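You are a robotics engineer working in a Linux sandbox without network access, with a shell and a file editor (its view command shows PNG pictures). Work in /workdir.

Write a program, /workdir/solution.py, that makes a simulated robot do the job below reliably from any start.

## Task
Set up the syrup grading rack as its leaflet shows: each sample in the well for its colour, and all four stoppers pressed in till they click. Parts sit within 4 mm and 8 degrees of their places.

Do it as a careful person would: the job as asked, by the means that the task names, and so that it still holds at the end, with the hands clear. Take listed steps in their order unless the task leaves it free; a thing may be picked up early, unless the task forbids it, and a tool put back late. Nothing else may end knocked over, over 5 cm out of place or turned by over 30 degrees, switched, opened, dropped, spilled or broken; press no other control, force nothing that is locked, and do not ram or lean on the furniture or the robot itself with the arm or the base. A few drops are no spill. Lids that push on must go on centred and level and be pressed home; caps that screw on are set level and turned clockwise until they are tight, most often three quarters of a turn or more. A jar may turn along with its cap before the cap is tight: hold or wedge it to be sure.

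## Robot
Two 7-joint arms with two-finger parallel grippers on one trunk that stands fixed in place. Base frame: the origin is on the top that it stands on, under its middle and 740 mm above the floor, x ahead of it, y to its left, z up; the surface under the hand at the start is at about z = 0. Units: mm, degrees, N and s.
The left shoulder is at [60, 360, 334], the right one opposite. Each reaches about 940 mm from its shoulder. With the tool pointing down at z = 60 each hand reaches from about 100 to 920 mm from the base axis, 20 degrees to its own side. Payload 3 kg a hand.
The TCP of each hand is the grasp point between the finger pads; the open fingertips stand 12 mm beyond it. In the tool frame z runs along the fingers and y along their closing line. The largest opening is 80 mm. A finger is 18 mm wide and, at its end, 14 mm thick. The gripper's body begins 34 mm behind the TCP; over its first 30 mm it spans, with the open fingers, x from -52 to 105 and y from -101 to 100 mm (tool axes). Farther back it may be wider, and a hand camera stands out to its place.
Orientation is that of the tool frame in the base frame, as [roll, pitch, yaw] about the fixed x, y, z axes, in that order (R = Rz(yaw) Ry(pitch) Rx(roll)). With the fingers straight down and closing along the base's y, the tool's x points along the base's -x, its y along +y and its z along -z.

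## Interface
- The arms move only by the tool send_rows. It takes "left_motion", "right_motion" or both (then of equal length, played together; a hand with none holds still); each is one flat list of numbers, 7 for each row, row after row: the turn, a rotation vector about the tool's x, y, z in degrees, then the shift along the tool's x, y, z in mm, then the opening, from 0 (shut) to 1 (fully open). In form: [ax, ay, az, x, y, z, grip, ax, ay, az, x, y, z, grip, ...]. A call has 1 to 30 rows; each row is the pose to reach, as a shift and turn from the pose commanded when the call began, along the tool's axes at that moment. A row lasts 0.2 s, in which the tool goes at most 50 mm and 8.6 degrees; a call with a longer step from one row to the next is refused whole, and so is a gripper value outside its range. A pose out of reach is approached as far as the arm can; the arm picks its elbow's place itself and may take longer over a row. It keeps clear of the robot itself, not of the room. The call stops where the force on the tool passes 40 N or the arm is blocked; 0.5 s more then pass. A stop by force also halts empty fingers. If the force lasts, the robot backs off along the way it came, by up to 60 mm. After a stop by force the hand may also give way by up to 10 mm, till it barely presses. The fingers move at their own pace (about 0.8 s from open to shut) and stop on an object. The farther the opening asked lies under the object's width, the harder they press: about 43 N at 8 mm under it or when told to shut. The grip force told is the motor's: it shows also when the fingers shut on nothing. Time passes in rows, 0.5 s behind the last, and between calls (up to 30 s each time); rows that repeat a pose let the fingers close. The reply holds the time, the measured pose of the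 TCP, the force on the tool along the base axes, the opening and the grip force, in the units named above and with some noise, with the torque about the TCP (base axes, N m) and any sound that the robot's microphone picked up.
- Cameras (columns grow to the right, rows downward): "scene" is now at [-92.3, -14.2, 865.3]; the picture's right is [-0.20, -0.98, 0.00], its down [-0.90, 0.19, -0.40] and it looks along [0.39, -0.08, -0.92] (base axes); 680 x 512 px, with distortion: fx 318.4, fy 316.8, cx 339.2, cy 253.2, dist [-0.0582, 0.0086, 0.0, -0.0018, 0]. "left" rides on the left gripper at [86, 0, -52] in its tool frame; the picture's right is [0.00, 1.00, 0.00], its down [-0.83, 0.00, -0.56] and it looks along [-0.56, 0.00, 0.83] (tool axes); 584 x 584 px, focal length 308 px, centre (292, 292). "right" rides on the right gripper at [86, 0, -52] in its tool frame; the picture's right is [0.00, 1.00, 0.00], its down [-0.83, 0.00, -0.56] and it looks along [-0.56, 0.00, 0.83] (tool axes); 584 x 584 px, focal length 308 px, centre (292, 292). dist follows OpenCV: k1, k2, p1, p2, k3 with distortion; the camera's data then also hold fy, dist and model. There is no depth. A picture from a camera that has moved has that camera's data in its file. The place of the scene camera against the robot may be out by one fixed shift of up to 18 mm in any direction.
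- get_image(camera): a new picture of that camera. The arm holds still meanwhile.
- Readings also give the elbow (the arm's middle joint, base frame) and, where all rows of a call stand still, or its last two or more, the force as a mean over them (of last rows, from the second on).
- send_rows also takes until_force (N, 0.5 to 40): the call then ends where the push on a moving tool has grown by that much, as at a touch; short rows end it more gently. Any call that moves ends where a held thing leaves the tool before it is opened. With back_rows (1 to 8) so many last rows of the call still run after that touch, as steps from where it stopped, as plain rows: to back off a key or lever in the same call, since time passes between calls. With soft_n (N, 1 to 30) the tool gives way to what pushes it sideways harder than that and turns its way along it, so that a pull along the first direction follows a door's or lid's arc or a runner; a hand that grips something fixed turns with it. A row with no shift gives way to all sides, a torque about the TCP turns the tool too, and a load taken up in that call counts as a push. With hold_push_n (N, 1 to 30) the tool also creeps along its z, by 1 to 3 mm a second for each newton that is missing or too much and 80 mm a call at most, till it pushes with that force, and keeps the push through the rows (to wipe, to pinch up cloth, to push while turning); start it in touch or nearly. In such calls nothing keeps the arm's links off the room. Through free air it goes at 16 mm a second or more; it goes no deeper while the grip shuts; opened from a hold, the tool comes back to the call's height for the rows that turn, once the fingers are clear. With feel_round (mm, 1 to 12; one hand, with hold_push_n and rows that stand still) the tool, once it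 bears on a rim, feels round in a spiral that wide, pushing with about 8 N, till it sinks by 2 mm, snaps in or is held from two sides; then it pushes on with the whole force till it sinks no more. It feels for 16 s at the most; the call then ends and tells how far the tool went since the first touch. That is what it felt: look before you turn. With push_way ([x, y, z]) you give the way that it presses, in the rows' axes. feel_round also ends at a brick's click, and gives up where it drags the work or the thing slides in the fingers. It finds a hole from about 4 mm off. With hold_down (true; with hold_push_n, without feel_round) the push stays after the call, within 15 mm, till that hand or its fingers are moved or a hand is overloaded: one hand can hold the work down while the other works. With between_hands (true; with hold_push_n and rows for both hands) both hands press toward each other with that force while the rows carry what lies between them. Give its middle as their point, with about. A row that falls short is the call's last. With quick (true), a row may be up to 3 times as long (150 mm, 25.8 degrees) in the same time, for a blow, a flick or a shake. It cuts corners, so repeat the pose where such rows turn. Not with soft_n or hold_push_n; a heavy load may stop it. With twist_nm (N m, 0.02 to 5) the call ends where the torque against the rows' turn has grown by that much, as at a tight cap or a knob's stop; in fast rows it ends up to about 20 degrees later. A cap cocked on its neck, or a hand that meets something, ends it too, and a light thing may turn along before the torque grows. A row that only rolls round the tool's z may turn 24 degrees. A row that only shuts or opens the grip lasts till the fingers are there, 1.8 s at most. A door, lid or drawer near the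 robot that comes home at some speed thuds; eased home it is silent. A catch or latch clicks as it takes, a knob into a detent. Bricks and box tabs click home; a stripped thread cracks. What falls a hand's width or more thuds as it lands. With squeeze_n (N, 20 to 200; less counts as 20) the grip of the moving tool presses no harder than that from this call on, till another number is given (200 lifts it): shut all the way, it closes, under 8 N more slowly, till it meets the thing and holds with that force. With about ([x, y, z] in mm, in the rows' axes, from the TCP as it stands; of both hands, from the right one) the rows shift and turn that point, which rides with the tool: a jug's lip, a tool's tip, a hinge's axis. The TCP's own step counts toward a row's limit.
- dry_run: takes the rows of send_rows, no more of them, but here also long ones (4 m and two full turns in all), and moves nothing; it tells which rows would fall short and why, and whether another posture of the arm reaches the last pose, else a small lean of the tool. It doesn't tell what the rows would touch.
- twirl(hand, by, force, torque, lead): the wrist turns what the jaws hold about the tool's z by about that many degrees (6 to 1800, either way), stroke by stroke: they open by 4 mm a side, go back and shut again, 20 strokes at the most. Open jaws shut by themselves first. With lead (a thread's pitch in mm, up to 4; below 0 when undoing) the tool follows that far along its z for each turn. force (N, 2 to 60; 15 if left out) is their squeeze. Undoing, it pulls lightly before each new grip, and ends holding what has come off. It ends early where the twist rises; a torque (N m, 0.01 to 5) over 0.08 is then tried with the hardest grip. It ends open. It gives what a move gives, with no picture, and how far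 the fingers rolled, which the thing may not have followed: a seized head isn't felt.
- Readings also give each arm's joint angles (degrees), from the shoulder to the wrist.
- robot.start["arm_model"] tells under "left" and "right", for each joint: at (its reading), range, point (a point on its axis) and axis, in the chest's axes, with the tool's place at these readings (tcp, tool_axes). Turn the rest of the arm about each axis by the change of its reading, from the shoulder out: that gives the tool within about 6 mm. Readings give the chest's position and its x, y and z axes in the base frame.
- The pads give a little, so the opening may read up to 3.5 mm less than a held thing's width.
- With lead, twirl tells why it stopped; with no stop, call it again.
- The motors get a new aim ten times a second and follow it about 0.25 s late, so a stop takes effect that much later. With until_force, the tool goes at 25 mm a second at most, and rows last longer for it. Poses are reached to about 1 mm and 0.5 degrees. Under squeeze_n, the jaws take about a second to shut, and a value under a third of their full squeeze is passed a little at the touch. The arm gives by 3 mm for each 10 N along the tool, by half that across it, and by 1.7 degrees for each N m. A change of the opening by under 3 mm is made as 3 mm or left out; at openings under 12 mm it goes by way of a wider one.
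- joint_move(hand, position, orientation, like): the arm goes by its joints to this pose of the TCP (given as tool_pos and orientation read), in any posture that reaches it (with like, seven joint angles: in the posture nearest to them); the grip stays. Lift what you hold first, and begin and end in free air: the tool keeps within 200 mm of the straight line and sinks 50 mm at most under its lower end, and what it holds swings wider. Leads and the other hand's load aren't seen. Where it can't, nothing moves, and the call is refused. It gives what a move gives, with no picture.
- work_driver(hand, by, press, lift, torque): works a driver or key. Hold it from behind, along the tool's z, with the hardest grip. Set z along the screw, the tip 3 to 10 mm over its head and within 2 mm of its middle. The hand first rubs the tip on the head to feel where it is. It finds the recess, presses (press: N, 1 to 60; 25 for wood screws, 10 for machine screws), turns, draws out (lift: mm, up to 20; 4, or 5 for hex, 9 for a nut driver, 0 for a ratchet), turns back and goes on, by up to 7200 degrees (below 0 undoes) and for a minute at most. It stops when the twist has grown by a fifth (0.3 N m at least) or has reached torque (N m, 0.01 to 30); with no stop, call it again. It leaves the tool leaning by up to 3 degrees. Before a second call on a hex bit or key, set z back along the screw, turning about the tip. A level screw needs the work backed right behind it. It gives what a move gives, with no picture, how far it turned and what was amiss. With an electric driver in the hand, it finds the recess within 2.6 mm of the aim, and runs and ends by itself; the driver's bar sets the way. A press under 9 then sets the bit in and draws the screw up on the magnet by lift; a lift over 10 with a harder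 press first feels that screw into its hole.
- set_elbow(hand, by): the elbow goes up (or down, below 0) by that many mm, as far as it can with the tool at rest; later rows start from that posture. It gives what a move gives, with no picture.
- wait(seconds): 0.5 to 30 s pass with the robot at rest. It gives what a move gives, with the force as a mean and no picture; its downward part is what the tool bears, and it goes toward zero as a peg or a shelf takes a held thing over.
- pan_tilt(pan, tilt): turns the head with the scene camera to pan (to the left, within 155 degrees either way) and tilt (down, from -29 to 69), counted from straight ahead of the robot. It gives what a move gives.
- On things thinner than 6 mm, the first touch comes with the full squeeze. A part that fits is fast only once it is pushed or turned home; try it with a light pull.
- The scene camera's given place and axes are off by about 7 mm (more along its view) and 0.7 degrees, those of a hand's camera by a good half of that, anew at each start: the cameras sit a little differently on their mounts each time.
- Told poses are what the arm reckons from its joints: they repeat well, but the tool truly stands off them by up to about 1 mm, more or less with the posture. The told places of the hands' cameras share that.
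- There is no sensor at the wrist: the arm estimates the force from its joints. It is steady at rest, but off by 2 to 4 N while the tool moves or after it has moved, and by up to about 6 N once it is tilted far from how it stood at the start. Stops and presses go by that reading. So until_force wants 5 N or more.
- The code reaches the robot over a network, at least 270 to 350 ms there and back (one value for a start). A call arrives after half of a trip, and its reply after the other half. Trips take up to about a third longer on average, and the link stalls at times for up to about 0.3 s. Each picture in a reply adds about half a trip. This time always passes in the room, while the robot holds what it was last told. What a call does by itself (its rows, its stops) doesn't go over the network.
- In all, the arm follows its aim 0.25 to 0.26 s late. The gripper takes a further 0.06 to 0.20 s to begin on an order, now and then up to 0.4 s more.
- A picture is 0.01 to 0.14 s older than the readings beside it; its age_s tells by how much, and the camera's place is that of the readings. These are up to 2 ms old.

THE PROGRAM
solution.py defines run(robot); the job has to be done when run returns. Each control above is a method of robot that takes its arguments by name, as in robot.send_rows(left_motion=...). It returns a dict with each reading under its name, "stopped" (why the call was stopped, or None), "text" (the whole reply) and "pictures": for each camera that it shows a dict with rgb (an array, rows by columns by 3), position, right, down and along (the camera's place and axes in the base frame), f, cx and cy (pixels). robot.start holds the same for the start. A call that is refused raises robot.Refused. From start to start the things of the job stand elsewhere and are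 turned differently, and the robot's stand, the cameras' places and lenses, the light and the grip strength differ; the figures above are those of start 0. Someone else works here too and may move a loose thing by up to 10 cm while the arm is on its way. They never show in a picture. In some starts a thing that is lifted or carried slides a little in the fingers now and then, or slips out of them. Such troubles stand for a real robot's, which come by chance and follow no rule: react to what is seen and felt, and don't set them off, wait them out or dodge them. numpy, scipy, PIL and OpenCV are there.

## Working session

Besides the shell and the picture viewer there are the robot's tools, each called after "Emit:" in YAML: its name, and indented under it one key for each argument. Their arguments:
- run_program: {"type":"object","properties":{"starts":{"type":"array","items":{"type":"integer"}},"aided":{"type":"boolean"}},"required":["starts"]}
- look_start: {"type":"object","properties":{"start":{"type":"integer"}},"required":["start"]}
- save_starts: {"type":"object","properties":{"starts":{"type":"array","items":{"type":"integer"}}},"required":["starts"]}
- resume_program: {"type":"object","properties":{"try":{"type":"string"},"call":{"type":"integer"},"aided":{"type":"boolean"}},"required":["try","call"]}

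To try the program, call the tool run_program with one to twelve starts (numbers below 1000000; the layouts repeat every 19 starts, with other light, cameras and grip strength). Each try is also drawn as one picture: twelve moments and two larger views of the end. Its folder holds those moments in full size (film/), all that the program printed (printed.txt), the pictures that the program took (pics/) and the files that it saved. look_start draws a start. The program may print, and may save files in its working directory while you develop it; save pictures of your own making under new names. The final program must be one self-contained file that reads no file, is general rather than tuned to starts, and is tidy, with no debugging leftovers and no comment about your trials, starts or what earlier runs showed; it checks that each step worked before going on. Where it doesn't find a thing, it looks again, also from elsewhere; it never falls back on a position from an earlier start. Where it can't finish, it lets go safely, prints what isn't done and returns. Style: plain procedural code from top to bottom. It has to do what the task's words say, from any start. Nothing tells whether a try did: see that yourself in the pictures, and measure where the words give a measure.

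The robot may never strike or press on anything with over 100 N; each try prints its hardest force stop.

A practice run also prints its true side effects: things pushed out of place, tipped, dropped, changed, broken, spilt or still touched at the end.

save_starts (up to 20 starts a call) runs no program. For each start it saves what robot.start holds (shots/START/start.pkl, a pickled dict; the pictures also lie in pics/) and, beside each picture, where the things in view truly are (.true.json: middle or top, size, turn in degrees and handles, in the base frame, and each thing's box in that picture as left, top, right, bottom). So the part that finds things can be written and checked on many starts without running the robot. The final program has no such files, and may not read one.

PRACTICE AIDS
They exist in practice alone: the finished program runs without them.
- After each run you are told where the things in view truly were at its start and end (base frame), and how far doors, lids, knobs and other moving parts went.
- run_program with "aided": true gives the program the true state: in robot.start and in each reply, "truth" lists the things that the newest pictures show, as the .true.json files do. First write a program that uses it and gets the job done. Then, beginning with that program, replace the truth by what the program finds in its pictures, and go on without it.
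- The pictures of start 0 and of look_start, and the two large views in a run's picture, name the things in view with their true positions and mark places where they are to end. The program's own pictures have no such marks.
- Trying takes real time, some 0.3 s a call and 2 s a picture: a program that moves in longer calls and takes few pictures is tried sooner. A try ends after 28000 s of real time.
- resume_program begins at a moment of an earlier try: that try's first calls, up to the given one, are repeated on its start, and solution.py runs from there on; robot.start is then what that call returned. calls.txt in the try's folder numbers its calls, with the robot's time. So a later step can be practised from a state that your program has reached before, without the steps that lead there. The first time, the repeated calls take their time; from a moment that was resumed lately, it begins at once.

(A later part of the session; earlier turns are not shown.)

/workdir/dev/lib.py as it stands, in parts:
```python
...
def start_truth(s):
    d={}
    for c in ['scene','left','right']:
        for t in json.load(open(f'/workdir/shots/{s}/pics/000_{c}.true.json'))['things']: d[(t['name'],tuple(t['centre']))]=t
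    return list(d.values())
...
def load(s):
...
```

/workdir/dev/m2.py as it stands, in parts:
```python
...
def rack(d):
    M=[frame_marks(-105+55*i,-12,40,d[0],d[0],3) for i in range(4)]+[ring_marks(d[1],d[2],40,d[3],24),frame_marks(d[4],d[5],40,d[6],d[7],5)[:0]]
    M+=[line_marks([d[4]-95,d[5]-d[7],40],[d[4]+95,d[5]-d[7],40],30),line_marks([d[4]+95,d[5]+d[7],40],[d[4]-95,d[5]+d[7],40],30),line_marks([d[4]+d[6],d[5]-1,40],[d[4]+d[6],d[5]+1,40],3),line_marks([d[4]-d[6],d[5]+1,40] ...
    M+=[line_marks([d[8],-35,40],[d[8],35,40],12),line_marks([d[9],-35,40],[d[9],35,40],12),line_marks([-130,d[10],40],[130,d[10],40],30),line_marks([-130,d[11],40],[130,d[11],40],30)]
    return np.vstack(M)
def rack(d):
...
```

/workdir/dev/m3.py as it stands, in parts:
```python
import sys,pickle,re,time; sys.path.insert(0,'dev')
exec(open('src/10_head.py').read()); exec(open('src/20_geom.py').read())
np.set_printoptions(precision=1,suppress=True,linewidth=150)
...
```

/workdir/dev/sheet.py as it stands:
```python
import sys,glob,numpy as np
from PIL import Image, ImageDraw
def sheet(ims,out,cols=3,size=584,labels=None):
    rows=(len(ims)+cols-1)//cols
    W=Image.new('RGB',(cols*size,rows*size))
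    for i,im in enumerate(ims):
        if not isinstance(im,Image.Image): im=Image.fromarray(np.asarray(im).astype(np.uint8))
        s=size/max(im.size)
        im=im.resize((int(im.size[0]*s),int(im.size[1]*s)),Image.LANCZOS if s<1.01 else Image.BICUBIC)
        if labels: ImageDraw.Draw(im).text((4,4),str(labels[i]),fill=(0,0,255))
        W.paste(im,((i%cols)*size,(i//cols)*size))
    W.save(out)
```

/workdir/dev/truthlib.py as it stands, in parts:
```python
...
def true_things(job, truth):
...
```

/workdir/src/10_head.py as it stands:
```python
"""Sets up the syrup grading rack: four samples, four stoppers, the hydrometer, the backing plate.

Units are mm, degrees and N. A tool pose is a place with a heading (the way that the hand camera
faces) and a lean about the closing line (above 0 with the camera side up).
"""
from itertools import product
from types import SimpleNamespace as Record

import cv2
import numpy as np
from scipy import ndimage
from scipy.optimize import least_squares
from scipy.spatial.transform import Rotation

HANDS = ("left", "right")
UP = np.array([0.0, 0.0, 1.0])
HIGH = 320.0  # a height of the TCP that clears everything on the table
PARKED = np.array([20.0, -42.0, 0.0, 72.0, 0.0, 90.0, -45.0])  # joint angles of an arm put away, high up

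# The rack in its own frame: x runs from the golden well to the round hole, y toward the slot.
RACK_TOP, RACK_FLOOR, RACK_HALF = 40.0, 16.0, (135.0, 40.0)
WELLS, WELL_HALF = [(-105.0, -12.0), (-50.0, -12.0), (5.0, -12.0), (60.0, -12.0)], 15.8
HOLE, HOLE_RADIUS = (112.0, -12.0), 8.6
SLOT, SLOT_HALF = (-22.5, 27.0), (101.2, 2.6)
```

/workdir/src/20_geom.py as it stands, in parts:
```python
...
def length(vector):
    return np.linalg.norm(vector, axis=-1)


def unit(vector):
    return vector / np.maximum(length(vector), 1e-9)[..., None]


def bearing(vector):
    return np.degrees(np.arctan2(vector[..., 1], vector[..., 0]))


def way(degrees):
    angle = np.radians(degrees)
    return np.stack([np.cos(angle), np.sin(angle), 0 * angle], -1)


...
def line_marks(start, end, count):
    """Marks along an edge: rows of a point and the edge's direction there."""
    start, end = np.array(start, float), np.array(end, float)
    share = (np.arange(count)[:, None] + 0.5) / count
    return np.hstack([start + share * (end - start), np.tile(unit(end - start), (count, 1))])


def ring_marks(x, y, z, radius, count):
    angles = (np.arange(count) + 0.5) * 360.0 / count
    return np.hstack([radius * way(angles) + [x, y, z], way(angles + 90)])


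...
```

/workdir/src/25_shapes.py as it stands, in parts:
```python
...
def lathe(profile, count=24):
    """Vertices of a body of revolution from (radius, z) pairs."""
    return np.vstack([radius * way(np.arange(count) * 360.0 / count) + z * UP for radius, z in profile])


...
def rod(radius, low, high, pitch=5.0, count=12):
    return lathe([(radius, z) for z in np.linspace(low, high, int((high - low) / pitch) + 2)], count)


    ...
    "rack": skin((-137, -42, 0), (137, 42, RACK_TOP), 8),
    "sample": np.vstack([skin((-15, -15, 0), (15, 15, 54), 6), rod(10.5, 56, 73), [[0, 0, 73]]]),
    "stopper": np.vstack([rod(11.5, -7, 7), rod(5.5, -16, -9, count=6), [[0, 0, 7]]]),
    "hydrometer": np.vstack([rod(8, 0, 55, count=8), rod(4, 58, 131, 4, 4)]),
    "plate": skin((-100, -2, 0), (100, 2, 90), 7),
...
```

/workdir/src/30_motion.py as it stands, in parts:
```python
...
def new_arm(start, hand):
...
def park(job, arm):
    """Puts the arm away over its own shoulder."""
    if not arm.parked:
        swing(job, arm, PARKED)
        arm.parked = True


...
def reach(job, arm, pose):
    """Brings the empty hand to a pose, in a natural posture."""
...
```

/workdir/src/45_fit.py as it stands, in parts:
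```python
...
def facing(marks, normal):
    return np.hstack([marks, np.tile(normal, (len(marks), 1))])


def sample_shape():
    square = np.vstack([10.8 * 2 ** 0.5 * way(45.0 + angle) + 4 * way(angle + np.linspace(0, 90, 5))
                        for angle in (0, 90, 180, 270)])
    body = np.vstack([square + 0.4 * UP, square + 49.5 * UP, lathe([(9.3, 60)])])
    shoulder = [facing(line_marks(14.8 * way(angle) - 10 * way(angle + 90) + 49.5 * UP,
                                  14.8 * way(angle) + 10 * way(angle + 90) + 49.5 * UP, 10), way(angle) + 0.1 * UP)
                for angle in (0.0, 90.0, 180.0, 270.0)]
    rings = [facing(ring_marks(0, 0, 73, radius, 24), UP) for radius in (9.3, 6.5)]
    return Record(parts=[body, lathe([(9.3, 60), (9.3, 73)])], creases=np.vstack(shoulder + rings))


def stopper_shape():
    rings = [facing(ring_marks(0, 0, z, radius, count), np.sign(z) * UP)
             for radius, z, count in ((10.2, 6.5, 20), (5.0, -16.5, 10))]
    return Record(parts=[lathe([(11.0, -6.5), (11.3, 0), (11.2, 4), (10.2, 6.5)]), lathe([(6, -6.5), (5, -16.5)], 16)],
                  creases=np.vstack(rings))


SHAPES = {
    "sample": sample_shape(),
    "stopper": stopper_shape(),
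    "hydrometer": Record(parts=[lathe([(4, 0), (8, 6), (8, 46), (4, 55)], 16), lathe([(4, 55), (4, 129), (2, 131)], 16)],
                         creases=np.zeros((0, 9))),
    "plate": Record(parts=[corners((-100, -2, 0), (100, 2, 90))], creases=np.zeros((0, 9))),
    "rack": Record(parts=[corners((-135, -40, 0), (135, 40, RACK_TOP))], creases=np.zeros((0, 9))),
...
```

```bash
cd /workdir; cat src/60_plan.py dev/lib.py dev/build.sh dev/truthlib.py
```

```text
# ---------------------------------------------------------------- planning a transfer

LEANS = (0.0, 12.0, -12.0, 22.0, -20.0, 33.0, -28.0, 44.0)


def tips_below(lean):
    """How far the fingers' lowest corners are under the TCP."""
    return 12 * np.cos(np.radians(lean)) + 9.5 * abs(np.sin(np.radians(lean)))


def tilt_of(thing):
    return np.degrees(np.arccos(np.clip(thing.axes[2, 2], -1, 1)))


def grasps_for(thing, fine):
    """Ways to take a thing: (tool pose, width between the fingers, cost). A fine search suits tight corners."""
    up, yaw, any_way = thing.axes[:, 2], bearing(thing.axes[:, 0]), np.arange(0.0, 360.0, 5.0 if fine else 15.0)
    if 15 < tilt_of(thing) < 168:
        any_way = bearing(up) + np.array([0.0, 180.0])
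    # Each hold: headings, the height of the fingertips over the thing's origin, width and cost.
    holds = {"sample": [(yaw + np.arange(4) * 90.0, 35.0, 30.0, 0.0), (yaw + np.arange(4) * 90.0, 43.0, 30.0, 6.0),
                        (any_way, 61.0, 21.0, 22.0)],
             "stopper": [(any_way, -5.5, 23.0, 0.0), (any_way, -2.5, 23.0, 6.0)],
             "hydrometer": [(any_way, 98.0, 8.0, 0.0)],
             "plate": [(yaw + np.arange(2) * 180.0, 64.0, 4.0, 0.0), (yaw + np.arange(2) * 180.0, 76.0, 4.0, 8.0)]}
    grasps = []
    for headings, tips, width, cost in holds[thing.kind]:
        height = thing.origin[2] + tips - 3 * (1 - up[2] ** 2)
        for heading, lean in product(headings, np.arange(-36.0, 60.0, 3.0) if fine else LEANS):
            spot = thing.origin + (9 if fine else 7) * np.sin(np.radians(lean)) * way(heading)
            grasps.append((np.r_[spot[:2], max(3.0, height) + tips_below(lean), heading, lean], width, cost))
    return grasps


def hold_of(thing, pose):
    """Where a thing lies in the tool's frame when it is taken at a pose."""
    axes = tool_axes(pose[3], pose[4])
    return Record(thing=thing, origin=axes.T @ (thing.origin - pose[:3]), axes=axes.T @ thing.axes)


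def upright_lean(hold):
    return np.degrees(np.arctan2(hold.axes[0, 2], -hold.axes[2, 2]))


def pose_to_set(hold, origin, heading, lean):
    """The tool pose that puts the origin of what is held at a place."""
    return np.r_[origin - tool_axes(heading, lean) @ hold.origin, heading, lean]


def seat_of(job, thing, well):
    """Where a thing's origin is once it sits in the rack."""
    if thing.kind == "stopper":
        return job.samples[well].origin + (73.0 + 7.0) * UP
    spot = {"hydrometer": HOLE, "plate": SLOT}.get(thing.kind) or WELLS[well]
    return job.rack.axes @ np.r_[spot, RACK_FLOOR] + job.rack.origin


def settings_in_rack(job, hold, well):
    """Tool poses that set what is held into its seat, each with a cost."""
    thing, lean = hold.thing, upright_lean(hold)
    if abs(lean) > 60:
        return []
    step = {"sample": 90, "plate": 180}.get(thing.kind, 30)
    yaw = bearing(job.rack.axes[:, 0]) - (bearing(tool_axes(0, lean) @ hold.axes[:, 0]) if step > 30 else 0)
    return [(pose_to_set(hold, seat_of(job, thing, well), yaw + angle, lean), 0.0) for angle in range(0, 360, step)]


def pose_cost(pose, opening, points):
    """What speaks against a pose at a thing: little room round the hand, and lean."""
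    gap = gap_at(hand_boxes(opening), pose, points)
    return np.inf if gap < 1.5 else 60 / gap + 0.2 * abs(pose[4]) + 0.004 * pose[4] ** 2


def posture_cost(arm, joints):
    return np.inf if joints is None else 40 / spare_range(arm, joints) + max(0.0, 75 - joints[3]) * 0.2


def near_points(points, place, radius=260.0):
    return points[length(points[:, :2] - place[:2]) < radius]


def picks_for(job, arm, thing, fine):
    """The ways for an arm to take a thing, the best first."""
    points, picks = near_points(obstacles(job, arm, thing), thing.origin), []
    for pose, width, extra in grasps_for(thing, fine):
        cost, opening = min((pose_cost(pose, width + play, points) + 60 / play, width + play) for play in (18.0, 9.0))
        guarded = box_gap(GUARD, pose[:3], tool_axes(*pose[3:]), job.body, -np.inf) > 1
        joints = natural_joints(arm, pose) if guarded and np.isfinite(cost) else None
        cost += extra + posture_cost(arm, joints) + failure_cost(job, thing, arm, pose)
        if np.isfinite(cost):
            picks.append(Record(arm=arm, grasp=headings_for(arm, pose), width=width, opening=opening, joints=joints,
                                hold=hold_of(thing, pose), cost=cost))
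    return sorted(picks, key=lambda pick: pick.cost)


def ranked_settings(arm, pick, settings, points, known):
    """The poses to set a thing down that have room and lie in reach, with their costs, the best first."""
    ranked = []
    for pose, extra in settings:
        key = (arm.hand, pick.width, *pose.round())
        if key not in known:
            known[key] = pose_cost(pose, pick.width + 9, near_points(points, pose))
            if np.isfinite(known[key]):
                known[key] += posture_cost(arm, natural_joints(arm, pose))
        pose = headings_for(arm, pose)
        ranked.append((extra + known[key] + 0.02 * abs(pose[3] - pick.grasp[3]), pose))
    return sorted((entry for entry in ranked if np.isfinite(entry[0])), key=lambda entry: entry[0])


def best_transfer(job, thing, settings_for, fine=False):
    """The best plan for taking a thing and setting it down that the arm's model can follow, or None."""
    plans, known = [], {}
    points = {arm.hand: obstacles(job, arm, thing) for arm in job.arms}
    for arm in job.arms:
        for pick in picks_for(job, arm, thing, fine)[:50]:
            for cost, pose in ranked_settings(arm, pick, settings_for(pick.hold), points[arm.hand], known)[:3]:
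                plans.append(Record(**{**vars(pick), "cost": pick.cost + cost}, setting=pose))
    for plan in sorted(plans, key=lambda plan: plan.cost):
        plan.above = posture_above(job, plan.arm, plan.grasp, plan.joints)
        if plan.above is not None:
            boxes = np.concatenate([hand_boxes(30.0), load_box(plan.hold)])
            plan.carry, _ = find_route(plan.arm, plan.joints, plan.grasp, plan.setting, points[plan.arm.hand], boxes)
            if plan.carry is not None:
                return plan
    return None


def failure_cost(job, thing, arm, pose):
    """Grasps like ones that didn't work at this thing come last."""
    cost = 0.0
    for other_thing, other_arm, other, weight in job.failures:
        if other_thing is thing and other_arm is arm and length(other[:2] - pose[:2]) < 20:
            apart = np.hypot(wrap(other[3] - pose[3]) / 20, (other[4] - pose[4]) / 8)
            cost += weight / (1 + 8 * apart ** 2)
    return cost
import sys,glob,pickle,json,time,os
sys.path.insert(0,'/workdir/dev')
from sheet import *
for f in sorted(glob.glob('/workdir/src/*.py'))+['/workdir/dev/truthlib.py']: exec(compile(open(f).read(),f,'exec'))
np.set_printoptions(precision=1,suppress=True,linewidth=170)
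def start_truth(s):
    d={}
    for c in ['scene','left','right']:
        for t in json.load(open(f'/workdir/shots/{s}/pics/000_{c}.true.json'))['things']: d[(t['name'],tuple(t['centre']))]=t
    return list(d.values())
def offline_job(s):
    st=pickle.load(open(f'/workdir/shots/{s}/start.pkl','rb'))
    job=Record(now=st,arms=[new_arm(st,h) for h in HANDS],failures=[])
    true_things(job,start_truth(s)); return job
LOGS={0:'011_start0',1:'010_start1',7:'010_start7',19:'014_start19',31:'014_start31',35:'014_start35',20:'014_start20',26:'014_start26',24:'014_start24',5:'007_start5',13:'007_start13',16:'007_start16'}
for d in sorted(glob.glob('/workdir/runs/*/log.pkl')):
    n=d.split('/')[-2]
    if int(n[:3])>14: LOGS[int(n.split('start')[1])]=n
def load(s):
    st,L=pickle.load(open(f'/workdir/runs/{LOGS[s]}/log.pkl','rb'))
    job=Record(now=st,arms=[new_arm(st,h) for h in HANDS],failures=[],things=[])
    f=f'/workdir/dev/mounts/{s}.npy'
    if os.path.exists(f):
        m=np.load(f)
        for a,x in zip(job.arms,m): a.mount=x[4:]; a.rack=x[:4]
    for e in L:
        if e['cam']!='scene':
            a=job.arms[HANDS.index(e['cam'])]; n=e['now']
            e['view']=view_of(e['pic'],a,np.array(n[a.hand+'_tool_pos']),turn('xyz',n[a.hand+'_orientation']),n[a.hand+'_grip_width'])
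    T=[]
    for e in L:
        if e['tag'] in('scene','survey','calib'):
            for t in e['truth']:
                if not any(o['name']==t['name'] and (t['name']!='stopper' or length(np.subtract(o['centre'],t['centre']))<10) for o in T): T.append(t)
    return job,L,T
def named(T,n): return [t for t in T if n in t['name']]
def crop(e,centre,half_mm,size=600,pts=(),cols=((255,0,0),(0,255,0),(0,0,255),(255,0,255))):
    v=e['view']; c=project(v,np.array(centre,float)); h=half_mm*v.focal/((np.array(centre)-v.eye)@v.axes[:,2]); k=size/(2*h)
    M=np.array([[k,0,-k*(c[0]-h)],[0,k,-k*(c[1]-h)]]); z=cv2.warpAffine(np.asarray(e['pic']['rgb']),M,(size,size),flags=cv2.INTER_CUBIC)
    for P,col in zip(pts,cols):
        q=(P if P.shape[1]==2 else project(v,P[:,:3]))
        for p in q@M[:,:2].T+M[:,2]:
            if np.abs(p).max()<5000: cv2.circle(z,(int(round(p[0])),int(round(p[1]))),1+(size>400),col,-1)
    return z
def tags(L,*k): return [e for e in L if tuple(e['tag'][:len(k)])==k]
def thing_of(t):
    n=t['name']; o=np.r_[t['centre'][:2],t['foot_top_z'][0]]
    k='sample' if 'syrup sample' in n else {'stopper':'stopper','hydrometer':'hydrometer','backing plate':'plate','grading rack':'rack'}[n]
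    return new_thing(k,o+16.5*UP*(k=='stopper'),turn('z',t['yaw']))
def overlay(e,th,half,size=380):
    v=e['view']; m=moved_marks(marks_of(v,th),th.axes,th.origin)
    return crop(e,np.vstack(parts_of(th)).mean(0),half,size,[m],[(0,255,0)])
#!/bin/bash
# usage: build.sh [extra files]  -> solution.py
cd /workdir; cat src/*.py "$@" > solution.py; python3 -m py_compile solution.py

NAMES = ["golden", "amber", "dark", "very dark"]
def true_things(job, truth):
    job.things=[]; job.samples=[None]*4; job.stoppers=[]; job.body=robot_points(job.arms); job.clutter=np.zeros((0,3))
    for t in truth:
        n=t['name']
        if 'size' not in t:
            job.clutter=np.vstack([job.clutter,lathe([(90,20),(70,60),(40,100)])+np.r_[t['centre'][:2],0]]); continue
        o=np.r_[t['centre'][:2],t['foot_top_z'][0]]; A=turn('z',t['yaw'])
        if n=='grading rack': th=job.rack=new_thing('rack',o,A)
        elif n.endswith('syrup sample'): th=job.samples[NAMES.index(n[:-13])]=new_thing('sample',o,A)
        elif n=='hydrometer':
            th=job.hydrometer=new_thing('hydrometer',o); job.things.append(new_thing('tray',np.r_[o[:2],0],A))
        elif n=='backing plate': th=job.plate=new_thing('plate',o,A)
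        elif n=='stopper':
            th=new_thing('stopper',np.r_[o[:2],max(o[2],0)+16]); job.stoppers.append(th)
        elif 'leaflet' in n: th=job.leaflet=new_thing('leaflet',o-A[:,1]*96,A)
        else: continue
        th.truth=t
        job.things.append(th)
```

```bash
cd /workdir; cat dev/x_manip2.py dev/t_cal.py dev/t_plan.py; ls runs
```

```text
import pickle, time
LOG=[]
def snap(job,arm,tag):
    cam='scene' if arm is None else arm.hand
    r=job.robot.get_image(camera=cam)
    LOG.append(dict(tag=tag,cam=cam,pic=r['pictures'][cam],truth=r['truth'],now={k:v for k,v in job.now.items() if k not in('pictures','truth','text')}))
    for t in r['truth']:
        for k in [k for k,o in enumerate(job.truth) if o['name']==t['name'] and (t['name']!='stopper' or length(np.subtract(o['centre'],t['centre']))<10)][::-1]: job.truth.pop(k)
        job.truth.append(t)
    return r['truth']
OUT=[]
def say(job,arm,tag,goal=None):
    n=job.now; t=n['text']; extra=[l for l in t.split('\n') if not l.startswith(('left_','right_','time','chest','head')) and 'allow a turn' not in l]
    p=pose_now(job,arm)
    OUT.append(f"  {tag} d{None if goal is None else (p-goal).round(1)} F{n[arm.hand+'_ft_force']} w{n[arm.hand+'_grip_width']} "+' '.join(extra).replace('the force on the tool changed by as much as was asked; the commanded pose now lies on the row\'s line, as far along as the tool got','F')[:200])
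def now_of(truth,th):
    c=[t for t in truth if t['name']==th.truth['name']]
    return min(c,key=lambda t:length(np.subtract(t['centre'],th.truth['centre']))) if c else None
def run(robot):
  try: run2(robot)
  except Exception as e:
    import traceback; print(traceback.format_exc()[-400:])
def run2(robot):
    np.set_printoptions(precision=1, suppress=True, linewidth=150)
    rng=np.random.default_rng(int(robot.start['left_tool_pos'][0]*10))
    job = Record(robot=robot, now=robot.start, arms=[new_arm(robot.start, h) for h in HANDS], failures=[], truth=list(robot.start['truth']))
    true_things(job,job.truth)
    try:
        for a in job.arms: park(job,a)
        snap(job,None,'scene')
        for a in job.arms:
            for y in (350,130):
                try: reach(job,a,np.array([343,a.side*y,322,0,20.])); snap(job,a,'survey')
                except Setback as e: print('survey',e)
            out=job.rack.origin-a.shoulder; p=a.shoulder+unit(out)*max(length(out),380)
            for dh in (-80,0,80):
                try: reach(job,a,np.r_[p[:2],190,bearing(out)+dh,0]); snap(job,a,'calib')
                except Setback as e: print('calib',e)
        true_things(job,job.truth)
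        todo=[(x,i) for i,x in enumerate(job.samples)]+[(x,i) for i,x in enumerate(job.stoppers[:4])]+[(job.hydrometer,0),(job.plate,0)]
        for th,w in todo:
          for attempt in range(7):
            try:
                if th.truth['tilt']>10 and th.kind!='stopper': break
                p=best_transfer(job,th,lambda h:settings_in_rack(job,h,w))
                if p is None or p.cost>70:
                    p2=best_transfer(job,th,lambda h:settings_in_rack(job,h,w),True)
                    if p is None or (p2 is not None and p2.cost<p.cost): p=p2
                if p is None: print('NONE',th.kind,th.origin); break
                arm=p.arm
                OUT.append(f"{th.kind} {w} {arm.hand} {p.grasp} {p.setting} {job.now['time']}")
                make_room(job,arm); arm.opening=p.opening
                swing(job,arm,p.above)
                if not reachable(job,arm,leg(pose_now(job,arm),p.grasp)[::3]+[p.grasp]+p.carry):
                    print('dry no',th.kind,arm.hand,p.grasp); job.failures.append((th,arm,p.grasp,100.)); continue
                hover=shifted(p.grasp,(60 if th.kind!='stopper' else 50)*UP)
                side=[70*way(hover[3]+90)+60*UP,70*way(hover[3]-90)+60*UP]
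                for sh in side*(th.kind=='plate')+[80*way(hover[3])+40*UP]*int(p.grasp[4]<25)+side+[-60*way(hover[3])+60*UP,90*UP]:
                    A=shifted(hover,sh)
                    if gap_at(hand_boxes(p.opening),A,obstacles(job,arm))>12 and natural_joints(arm,A) is not None:
                        try: travel(job,arm,A); snap(job,arm,('A',th.kind,th.truth)); break
                        except Setback as e: print('A',e)
                travel(job,arm,hover); t=now_of(snap(job,arm,('B',th.kind,th.truth)),th)
                if t is None or length(np.subtract(t['centre'],th.truth['centre']))>2.5:
                    print('MOVED',th.truth,t)
                    if t is None: break
                    th.truth=t; th.origin=np.r_[t['centre'][:2],t['foot_top_z'][0]+16*(th.kind=='stopper')]; th.axes=turn('z',t['yaw']); continue
                if t['tilt']>10: print('toppled',t['centre'],t['tilt']); break
                go_straight(job,arm,shifted(p.grasp,20*UP))
                send(job,arm,leg(pose_now(job,arm),p.grasp,5.),until_force=10); 
                if job.now['stopped']: say(job,arm,'down',p.grasp)
                set_opening(job,arm,0.); say(job,arm,'shut',p.grasp); t=now_of(snap(job,arm,('held',th.kind,th.truth)),th)
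                if abs(width_now(job,arm)-p.width)>4:
                    print('EMPTY',th.truth,t); set_opening(job,arm,p.opening); rise(job,arm,200)
                    if t is None: break
                    th.truth=t; th.origin=np.r_[t['centre'][:2],t['foot_top_z'][0]+16*(th.kind=='stopper')]; th.axes=turn('z',t['yaw']); continue
                arm.load=p.hold
                depth=9.5 if th.kind=='stopper' else 24
                off=rng.normal(0,1.1,3)*[1,1,0]*(0.6 if th.kind=='plate' else 1)
                aim=shifted(p.setting,off)
                over=shifted(aim,(depth+18)*UP)
                send(job,arm,leg(pose_now(job,arm),shifted(p.grasp,35*UP),8.)); say(job,arm,'lift')
                try: travel(job,arm,over)
                except Setback as e: print('CARRY',th.kind,e); say(job,arm,'carry')
                T=snap(job,arm,('over',th.kind,th.truth)); pl,ax=tool_now(job,arm)
                c=[t for t in T if t['name']==th.truth['name']]
                t=min(c,key=lambda t:length(t['centre']-pl)) if c else None
                exp=pl+ax@(p.hold.origin+p.hold.axes@UP*{'sample':36.5,'stopper':-4.5,'hydrometer':65.5,'plate':45}[th.kind])
                OUT.append(f"  over off{off} inhand {None if t is None else (t['centre']-exp,t['tilt'])}")
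                if abs(width_now(job,arm)-p.width)>4:
                    print('LOST',th.kind,t); arm.load=None; set_opening(job,arm,60.); park(job,arm); snap(job,None,'lost'); break
                if t is not None and (length(t['centre']-exp)>3 or t['tilt']>2): print('SLID',th.kind,t['centre']-exp,t['tilt'])
                send(job,arm,leg(pose_now(job,arm),shifted(aim,-4*UP),4.),until_force=7); say(job,arm,'in',p.setting)
                if pose_now(job,arm)[2]>p.setting[2]+depth-3:
                    snap(job,arm,('rim',th.kind,th.truth))
                    job.now=robot.send_rows(**{arm.hand+'_motion':[0.]*7*3},hold_push_n=10,feel_round=4,push_way=(tool_now(job,arm)[1].T@-UP).tolist()); say(job,arm,'feel',p.setting)
                    q=pose_now(job,arm); print('feel',th.kind,off,(q-p.setting)[:3])
                    if q[2]>p.setting[2]+2 and q[2]<p.setting[2]+depth-3:
                        send(job,arm,leg(q,at_height(q,p.setting[2]-4),4.),until_force=9); say(job,arm,'in2',p.setting)
                if th.kind=='stopper':
                    q=pose_now(job,arm)
                    send(job,arm,leg(q,at_height(q,p.setting[2]-11),2.),until_force=30); say(job,arm,'press',p.setting)
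                    if 'snap' not in job.now['text']: print('no snap')
                snap(job,arm,('set',th.kind,th.truth))
                set_opening(job,arm,p.width+12); arm.load=None
                th.origin=seat_of(job,th,w); th.axes=job.rack.axes
                rise(job,arm,pose_now(job,arm)[2]+60); snap(job,arm,('after',th.kind,th.truth))
                break
            except Setback as e: print('setback',th.kind,e)
        for a in job.arms:
            try: reach(job,a,np.array([343,a.side*130,322,0,20.])); snap(job,a,'end')
            except Setback as e: print('survey',e)
        park(job,a); snap(job,None,'end')
    finally:
        pickle.dump((robot.start,LOG),open('log.pkl','wb')); open('out.txt','w').write('\n'.join(OUT))
from lib import *
np.set_printoptions(precision=2)
for s in (map(int,sys.argv[1:]) if sys.argv[1:] else LOGS):
    if os.path.exists(f'mounts/{s}.npy'): os.remove(f'mounts/{s}.npy')
    job,L,T=load(s); t=named(T,'rack')[0]; t0=time.time()
    sv=[e['view'] for e in L if e['tag']=='survey']
    R=[spot_rack(v,np.r_[350,v.eye[1]],np.array([150,300]),np.arange(0,360,4.)) for v in sv]
    sc,g=max(R,key=lambda r:r[0])
    print(s,t['centre'][:2],t['yaw'],[(round(r[0],2),int(length(r[1][:2]-t['centre'][:2]))) for r in R],round(time.time()-t0,1))
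    M=[]
    for a in job.arms:
        p,med,n=calibrate(a,[e['view'] for e in L if e['tag'] in('survey','calib') and e['cam']==a.hand],g)
        print('   ',p-np.r_[t['centre'][:2],0,t['yaw']%360],a.mount,round(med,2),n); M.append(np.r_[p,a.mount])
    np.save(f'mounts/{s}.npy',M)
from lib import *
for s in map(int,sys.argv[1:]):
    job=offline_job(s); out=[]; t0=time.time()
    for th,w in [(x,i) for i,x in enumerate(job.samples)]+[(x,i) for i,x in enumerate(job.stoppers)]+[(job.hydrometer,0),(job.plate,0)]:
        p=best_transfer(job,th,lambda h:settings_in_rack(job,h,w))
        out.append(th.kind[:2]+(':NONE'+str(th.origin) if p is None else f":{p.arm.hand[0]}{p.grasp[4]:.0f}/{p.cost:.0f}/z{max(x[2] for x in p.carry):.0f}"))
        th.origin=seat_of(job,th,w); th.axes=job.rack.axes
    print(s,' '.join(out),round(time.time()-t0),flush=True)
002_start13
003_start14
004_start7
005_start15
006_start2
007_start13
007_start16
007_start5
008_start18
009_start18
010_start0
010_start1
010_start7
011_start0
012_start9
013_start9
014_start19
014_start20
014_start24
014_start26
014_start31
014_start35
```

```bash
cd /workdir; python3 - <<'E'
import re
p='src/45_fit.py'; s=open(p).read()
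a=s.index('def sample_shape'); b=s.index('    "plate": Record')
s=s[:a]+'''def sample_shape():
    square = np.vstack([9.95 * 2 ** 0.5 * way(45.0 + angle) + 5 * way(angle + np.linspace(0, 90, 5))
                        for angle in (0, 90, 180, 270)])
    body = np.vstack([square + 2.5 * UP, square + 50.4 * UP, lathe([(9.6, 61)])])
    shoulder = [facing(line_marks(15.1 * way(angle) - 10 * way(angle + 90) + 50.4 * UP,
                                  15.1 * way(angle) + 10 * way(angle + 90) + 50.4 * UP, 10), way(angle) + 0.1 * UP)
                for angle in (0.0, 90.0, 180.0, 270.0)]
    rings = [facing(ring_marks(0, 0, SAMPLE_TOP, radius, 24), UP) for radius in (9.6, 7.1)]
    return Record(parts=[body, lathe([(9.6, 61), (9.6, SAMPLE_TOP)])], creases=np.vstack(shoulder + rings))


def stopper_shape():
    rings = [facing(ring_marks(0, 0, z, radius, count), np.sign(z) * UP)
             for radius, z, count in ((10.05, CAP_HALF, 20), (5.0, -STOPPER_FOOT, 10))]
    return Record(parts=[lathe([(10.55, -7), (11.6, 0), (11.35, 3.6), (10.05, CAP_HALF)]),
                         lathe([(6, -CAP_HALF), (5, -STOPPER_FOOT)], 16)], creases=np.vstack(rings))


SHAPES = {
    "sample": sample_shape(),
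    "stopper": stopper_shape(),
    "hydrometer": Record(parts=[lathe([(6.5, 0), (8, 10), (8, 59), (3.7, 68)], 16),
                                lathe([(3.7, 68), (3.7, 129), (2, 131)], 16)], creases=np.zeros((0, 9))),
'''+s[b:]
open(p,'w').write(s)
p='src/10_head.py'; s=open(p).read()
s=s.replace('''SLOT, SLOT_HALF = (-22.5, 27.0), (101.2, 2.6)
''','''SLOT, SLOT_HALF = (-22.5, 27.0), (101.2, 2.6)

# A stopper's origin is the middle of its cap; that of the other things is the middle of their foot.
SAMPLE_TOP, CAP_HALF, STOPPER_FOOT, TRAY_FLOOR = 73.0, 6.5, 16.5, 6.0
''')
s=s.replace('from scipy import ndimage\nfrom scipy.optimize import least_squares\n','')
open(p,'w').write(s)
p='src/25_shapes.py'; s=open(p).read()
s=s.replace('rod(10.5, 56, 73)','rod(9.8, 57, 73)').replace('rod(11.5, -7, 7), rod(5.5, -16, -9, count=6), [[0, 0, 7]]','rod(11.5, -6.5, 6.5), rod(5.5, -16.5, -9, count=6), [[0, 0, 6.5]]').replace('rod(8, 0, 55, count=8), rod(4, 58, 131, 4, 4)','rod(8, 0, 62, count=8), rod(4, 66, 131, 4, 4)')
open(p,'w').write(s)
p='src/60_plan.py'; s=open(p).read()
s=s.replace('(73.0 + 7.0) * UP','(SAMPLE_TOP + CAP_HALF) * UP').replace('(any_way, 61.0, 21.0, 22.0)','(any_way, 62.0, 19.2, 22.0)')
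open(p,'w').write(s)
E
cat > dev/x_survey.py <<'E'

import pickle, time
LOG=[]
def snap(job,arm,tag):
    cam='scene' if arm is None else arm.hand
    r=job.robot.get_image(camera=cam)
    LOG.append(dict(tag=tag,cam=cam,pic=r['pictures'][cam],truth=r['truth'],now={k:v for k,v in job.now.items() if k not in('pictures','truth','text')}))
    for t in r['truth']:
        for k in [k for k,o in enumerate(job.truth) if o['name']==t['name'] and (t['name']!='stopper' or length(np.subtract(o['centre'],t['centre']))<10)][::-1]: job.truth.pop(k)
        job.truth.append(t)
    return r['truth']
def run(robot):
    job = Record(robot=robot, now=robot.start, arms=[new_arm(robot.start, h) for h in HANDS], failures=[], truth=list(robot.start['truth']))
    true_things(job,job.truth)
    try:
        for a in job.arms: park(job,a)
        snap(job,None,'scene')
        for a in job.arms:
            for x,y,z,h,l in ((343,350,322,0,20),(343,130,322,0,20),(330,250,300,180,-5),(440,420,300,180,0)):
                try: reach(job,a,np.array([x,a.side*y,z,h,l*1.])); snap(job,a,'survey' if h==0 else 'back')
                except Setback as e: print('survey',e)
            out=job.rack.origin-a.shoulder; p=a.shoulder+unit(out)*max(length(out),380)
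            for dh in (-80,0,80):
                try: reach(job,a,np.r_[p[:2],190,bearing(out)+dh,0]); snap(job,a,'calib')
                except Setback as e: print('calib',e)
    finally:
        pickle.dump((robot.start,LOG),open('log.pkl','wb'))
E
cat dev/sheet.py; cd dev; python3 - <<'E'
from lib import *
job,L,T=load(35)
ims=[np.asarray(e['pic']['rgb']) for e in L if e['tag']=='survey']
from PIL import Image
Image.fromarray(np.vstack([np.hstack(ims[:2]),np.hstack(ims[3:1:-1])])).save('/tmp/a.png')
for t in T: print(t)
E
```

```text
import sys,glob,numpy as np
from PIL import Image, ImageDraw
def sheet(ims,out,cols=3,size=584,labels=None):
    rows=(len(ims)+cols-1)//cols
    W=Image.new('RGB',(cols*size,rows*size))
    for i,im in enumerate(ims):
        if not isinstance(im,Image.Image): im=Image.fromarray(np.asarray(im).astype(np.uint8))
        s=size/max(im.size)
        im=im.resize((int(im.size[0]*s),int(im.size[1]*s)),Image.LANCZOS if s<1.01 else Image.BICUBIC)
        if labels: ImageDraw.Draw(im).text((4,4),str(labels[i]),fill=(0,0,255))
        W.paste(im,((i%cols)*size,(i//cols)*size))
    W.save(out)
{'name': 'grading rack', 'centre': [319.0, -139.0, 20.0], 'size': [274.0, 84.0, 40.0], 'yaw': -143.0, 'tilt': 0, 'foot_top_z': [0.0, 40.0]}
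{'name': 'golden syrup sample', 'centre': [352.0, 23.0, 43.0], 'size': [30.0, 30.0, 73.0], 'yaw': 142.0, 'tilt': 0, 'foot_top_z': [6.0, 79.0]}
{'name': 'amber syrup sample', 'centre': [147.0, 142.0, 37.0], 'size': [30.0, 30.0, 73.0], 'yaw': 105.0, 'tilt': 0, 'foot_top_z': [0.0, 73.0]}
{'name': 'dark syrup sample', 'centre': [406.0, 97.0, 43.0], 'size': [30.0, 30.0, 73.0], 'yaw': -170.0, 'tilt': 0, 'foot_top_z': [6.0, 79.0]}
{'name': 'very dark syrup sample', 'centre': [260.0, 74.0, 43.0], 'size': [30.0, 30.0, 73.0], 'yaw': 128.0, 'tilt': 0, 'foot_top_z': [6.0, 79.0]}
{'name': 'hydrometer', 'centre': [339.0, -441.0, 72.0], 'size': [16.0, 16.0, 131.0], 'yaw': -88.0, 'tilt': 0, 'foot_top_z': [6.0, 137.0]}
{'name': 'backing plate', 'centre': [404.0, -439.0, 51.0], 'size': [200.0, 4.0, 90.0], 'yaw': -88.0, 'tilt': 0, 'foot_top_z': [6.0, 96.0]}
{'name': 'stopper', 'centre': [471.0, -341.0, 15.0], 'size': [23.0, 23.0, 23.0], 'yaw': 119.0, 'tilt': 139, 'foot_top_z': [-4.0, 34.0]}
{'name': 'stopper', 'centre': [275.0, -417.0, 18.0], 'size': [23.0, 23.0, 23.0], 'yaw': -178.0, 'tilt': 0, 'foot_top_z': [6.0, 29.0]}
{'name': 'green t-shirt', 'centre': [409.0, 312.0, 32.0], 'corners': [[365.0, 213.0, 2.0], [509.0, 383.0, 4.0], [460.0, 413.0, 4.0], [292.0, 265.0, 8.0]], 'top_z': 111.0, 'own_corners': [[405.0, 391.0, 1.0], [413.0, 319.0, 1.0], [311.0, 263.0, 1.0], [486.0, 367.0, 1.0]], 'lies_open': 0.21, 'neck': [387.0, 228.0, 5.0]}
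{'name': 'sample tray', 'centre': [330.0, 95.0, 6.0], 'size': [200.0, 200.0, 12.0], 'yaw': -90.0, 'tilt': 0, 'foot_top_z': [0.0, 12.0]}
{'name': 'stopper', 'centre': [155.0, -410.0, 12.0], 'size': [23.0, 23.0, 23.0], 'yaw': 154.0, 'tilt': 0, 'foot_top_z': [0.0, 23.0]}
{'name': 'syrup grading leaflet', 'centre': [575.0, -200.0, 133.0], 'size': [420.0, 193.0, 265.0], 'yaw': -89.0, 'tilt': 0, 'foot_top_z': [0.0, 265.0]}
{'name': 'stopper tray', 'centre': [336.0, -441.0, 15.0], 'size': [230.0, 200.0, 30.0], 'yaw': -88.0, 'tilt': 0, 'foot_top_z': [0.0, 30.0]}
{'name': 'stopper', 'centre': [189.0, -497.0, 12.0], 'size': [23.0, 23.0, 23.0], 'yaw': -19.0, 'tilt': 0, 'foot_top_z': [0.0, 23.0]}
```

View /tmp/a.png

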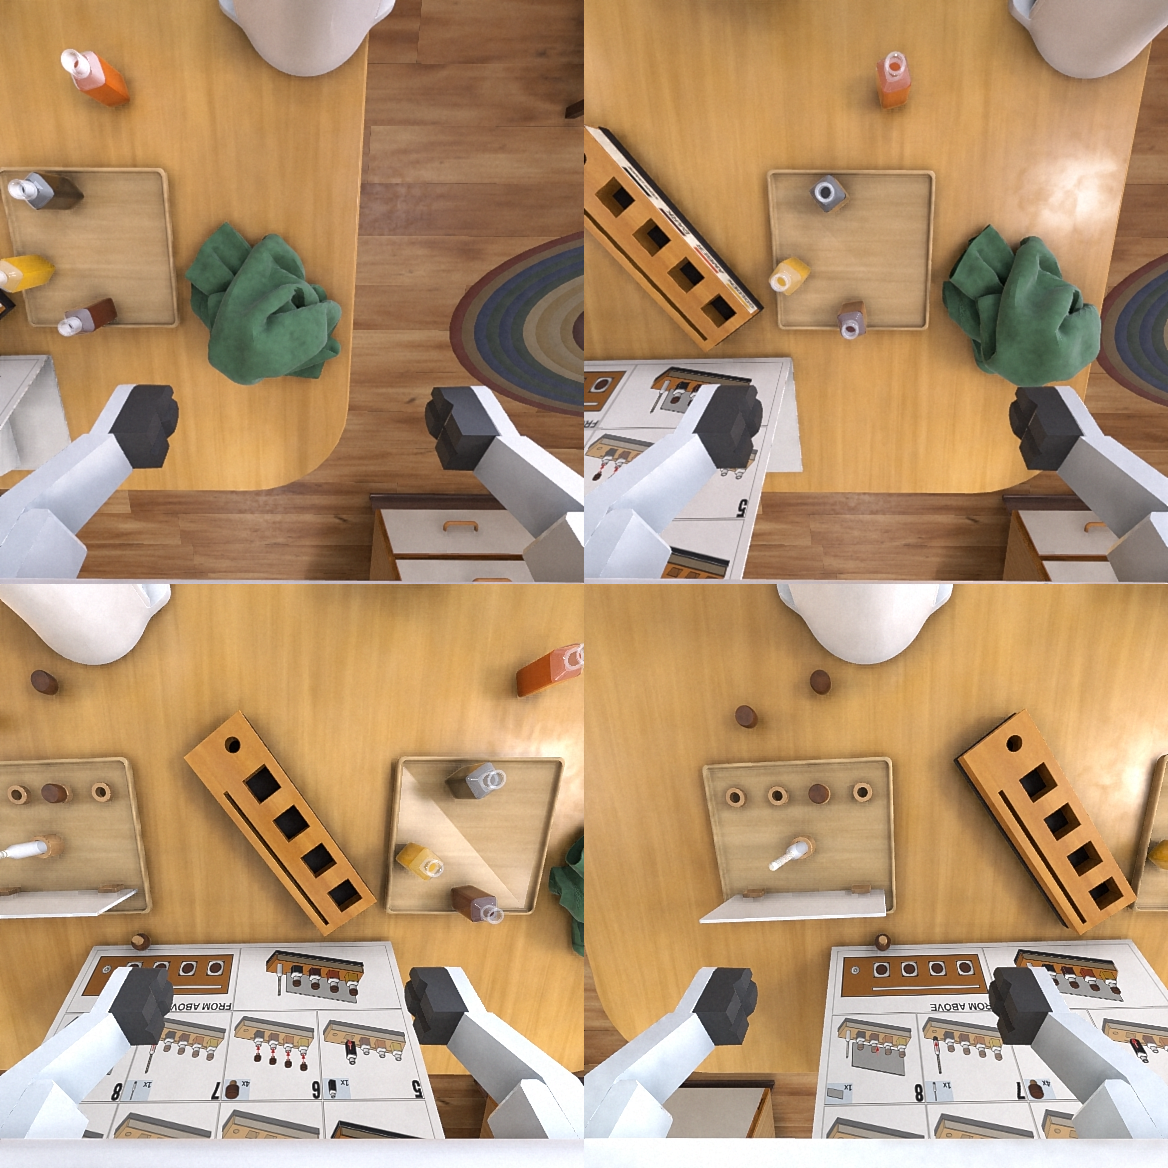

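```bash
cd /workdir; sed -i 's/((343,350,322,0,20),(343,130,322,0,20),(330,250,300,180,-5),(440,420,300,180,0))/((343,350,322,0,20),(343,130,322,0,20))/' dev/x_survey.py; dev/build.sh dev/truthlib.py dev/x_survey.py; cd dev; python3 - <<'E'
from lib import *
import collections
R=collections.defaultdict(list)
for s in range(19):
    for t in start_truth(s): R['sample' if 'syrup sample' in t['name'] else t['name']].append(np.r_[t['centre'],t.get('yaw',0)])
for k,v in R.items(): v=np.array(v); print(k,len(v),v.min(0),v.max(0))
E
```

```text
grading rack 19 [ 307. -180.   20. -158.] [410. 153.  20. 179.]
sample 76 [  92.   21.   37. -179.] [412. 477.  43. 168.]
hydrometer 19 [ 331. -469.   72.  -93.] [ 356. -135.   72.  -80.]
backing plate 19 [ 394. -468.   51.  -93.] [ 420. -132.   51.  -80.]
stopper 69 [ 113. -513.   10. -178.] [471.  25.  18. 180.]
syrup grading leaflet 19 [ 568. -212.  133.  -93.] [595. 174. 133. -85.]
stopper tray 18 [ 328. -450.   15.  -93.] [ 353. -136.   15.  -80.]
sample tray 16 [314.  86.   6. -94.] [355. 400.   6. -83.]
green t-shirt 11 [409. 312.  32.   0.] [410. 612.  32.   0.]
```

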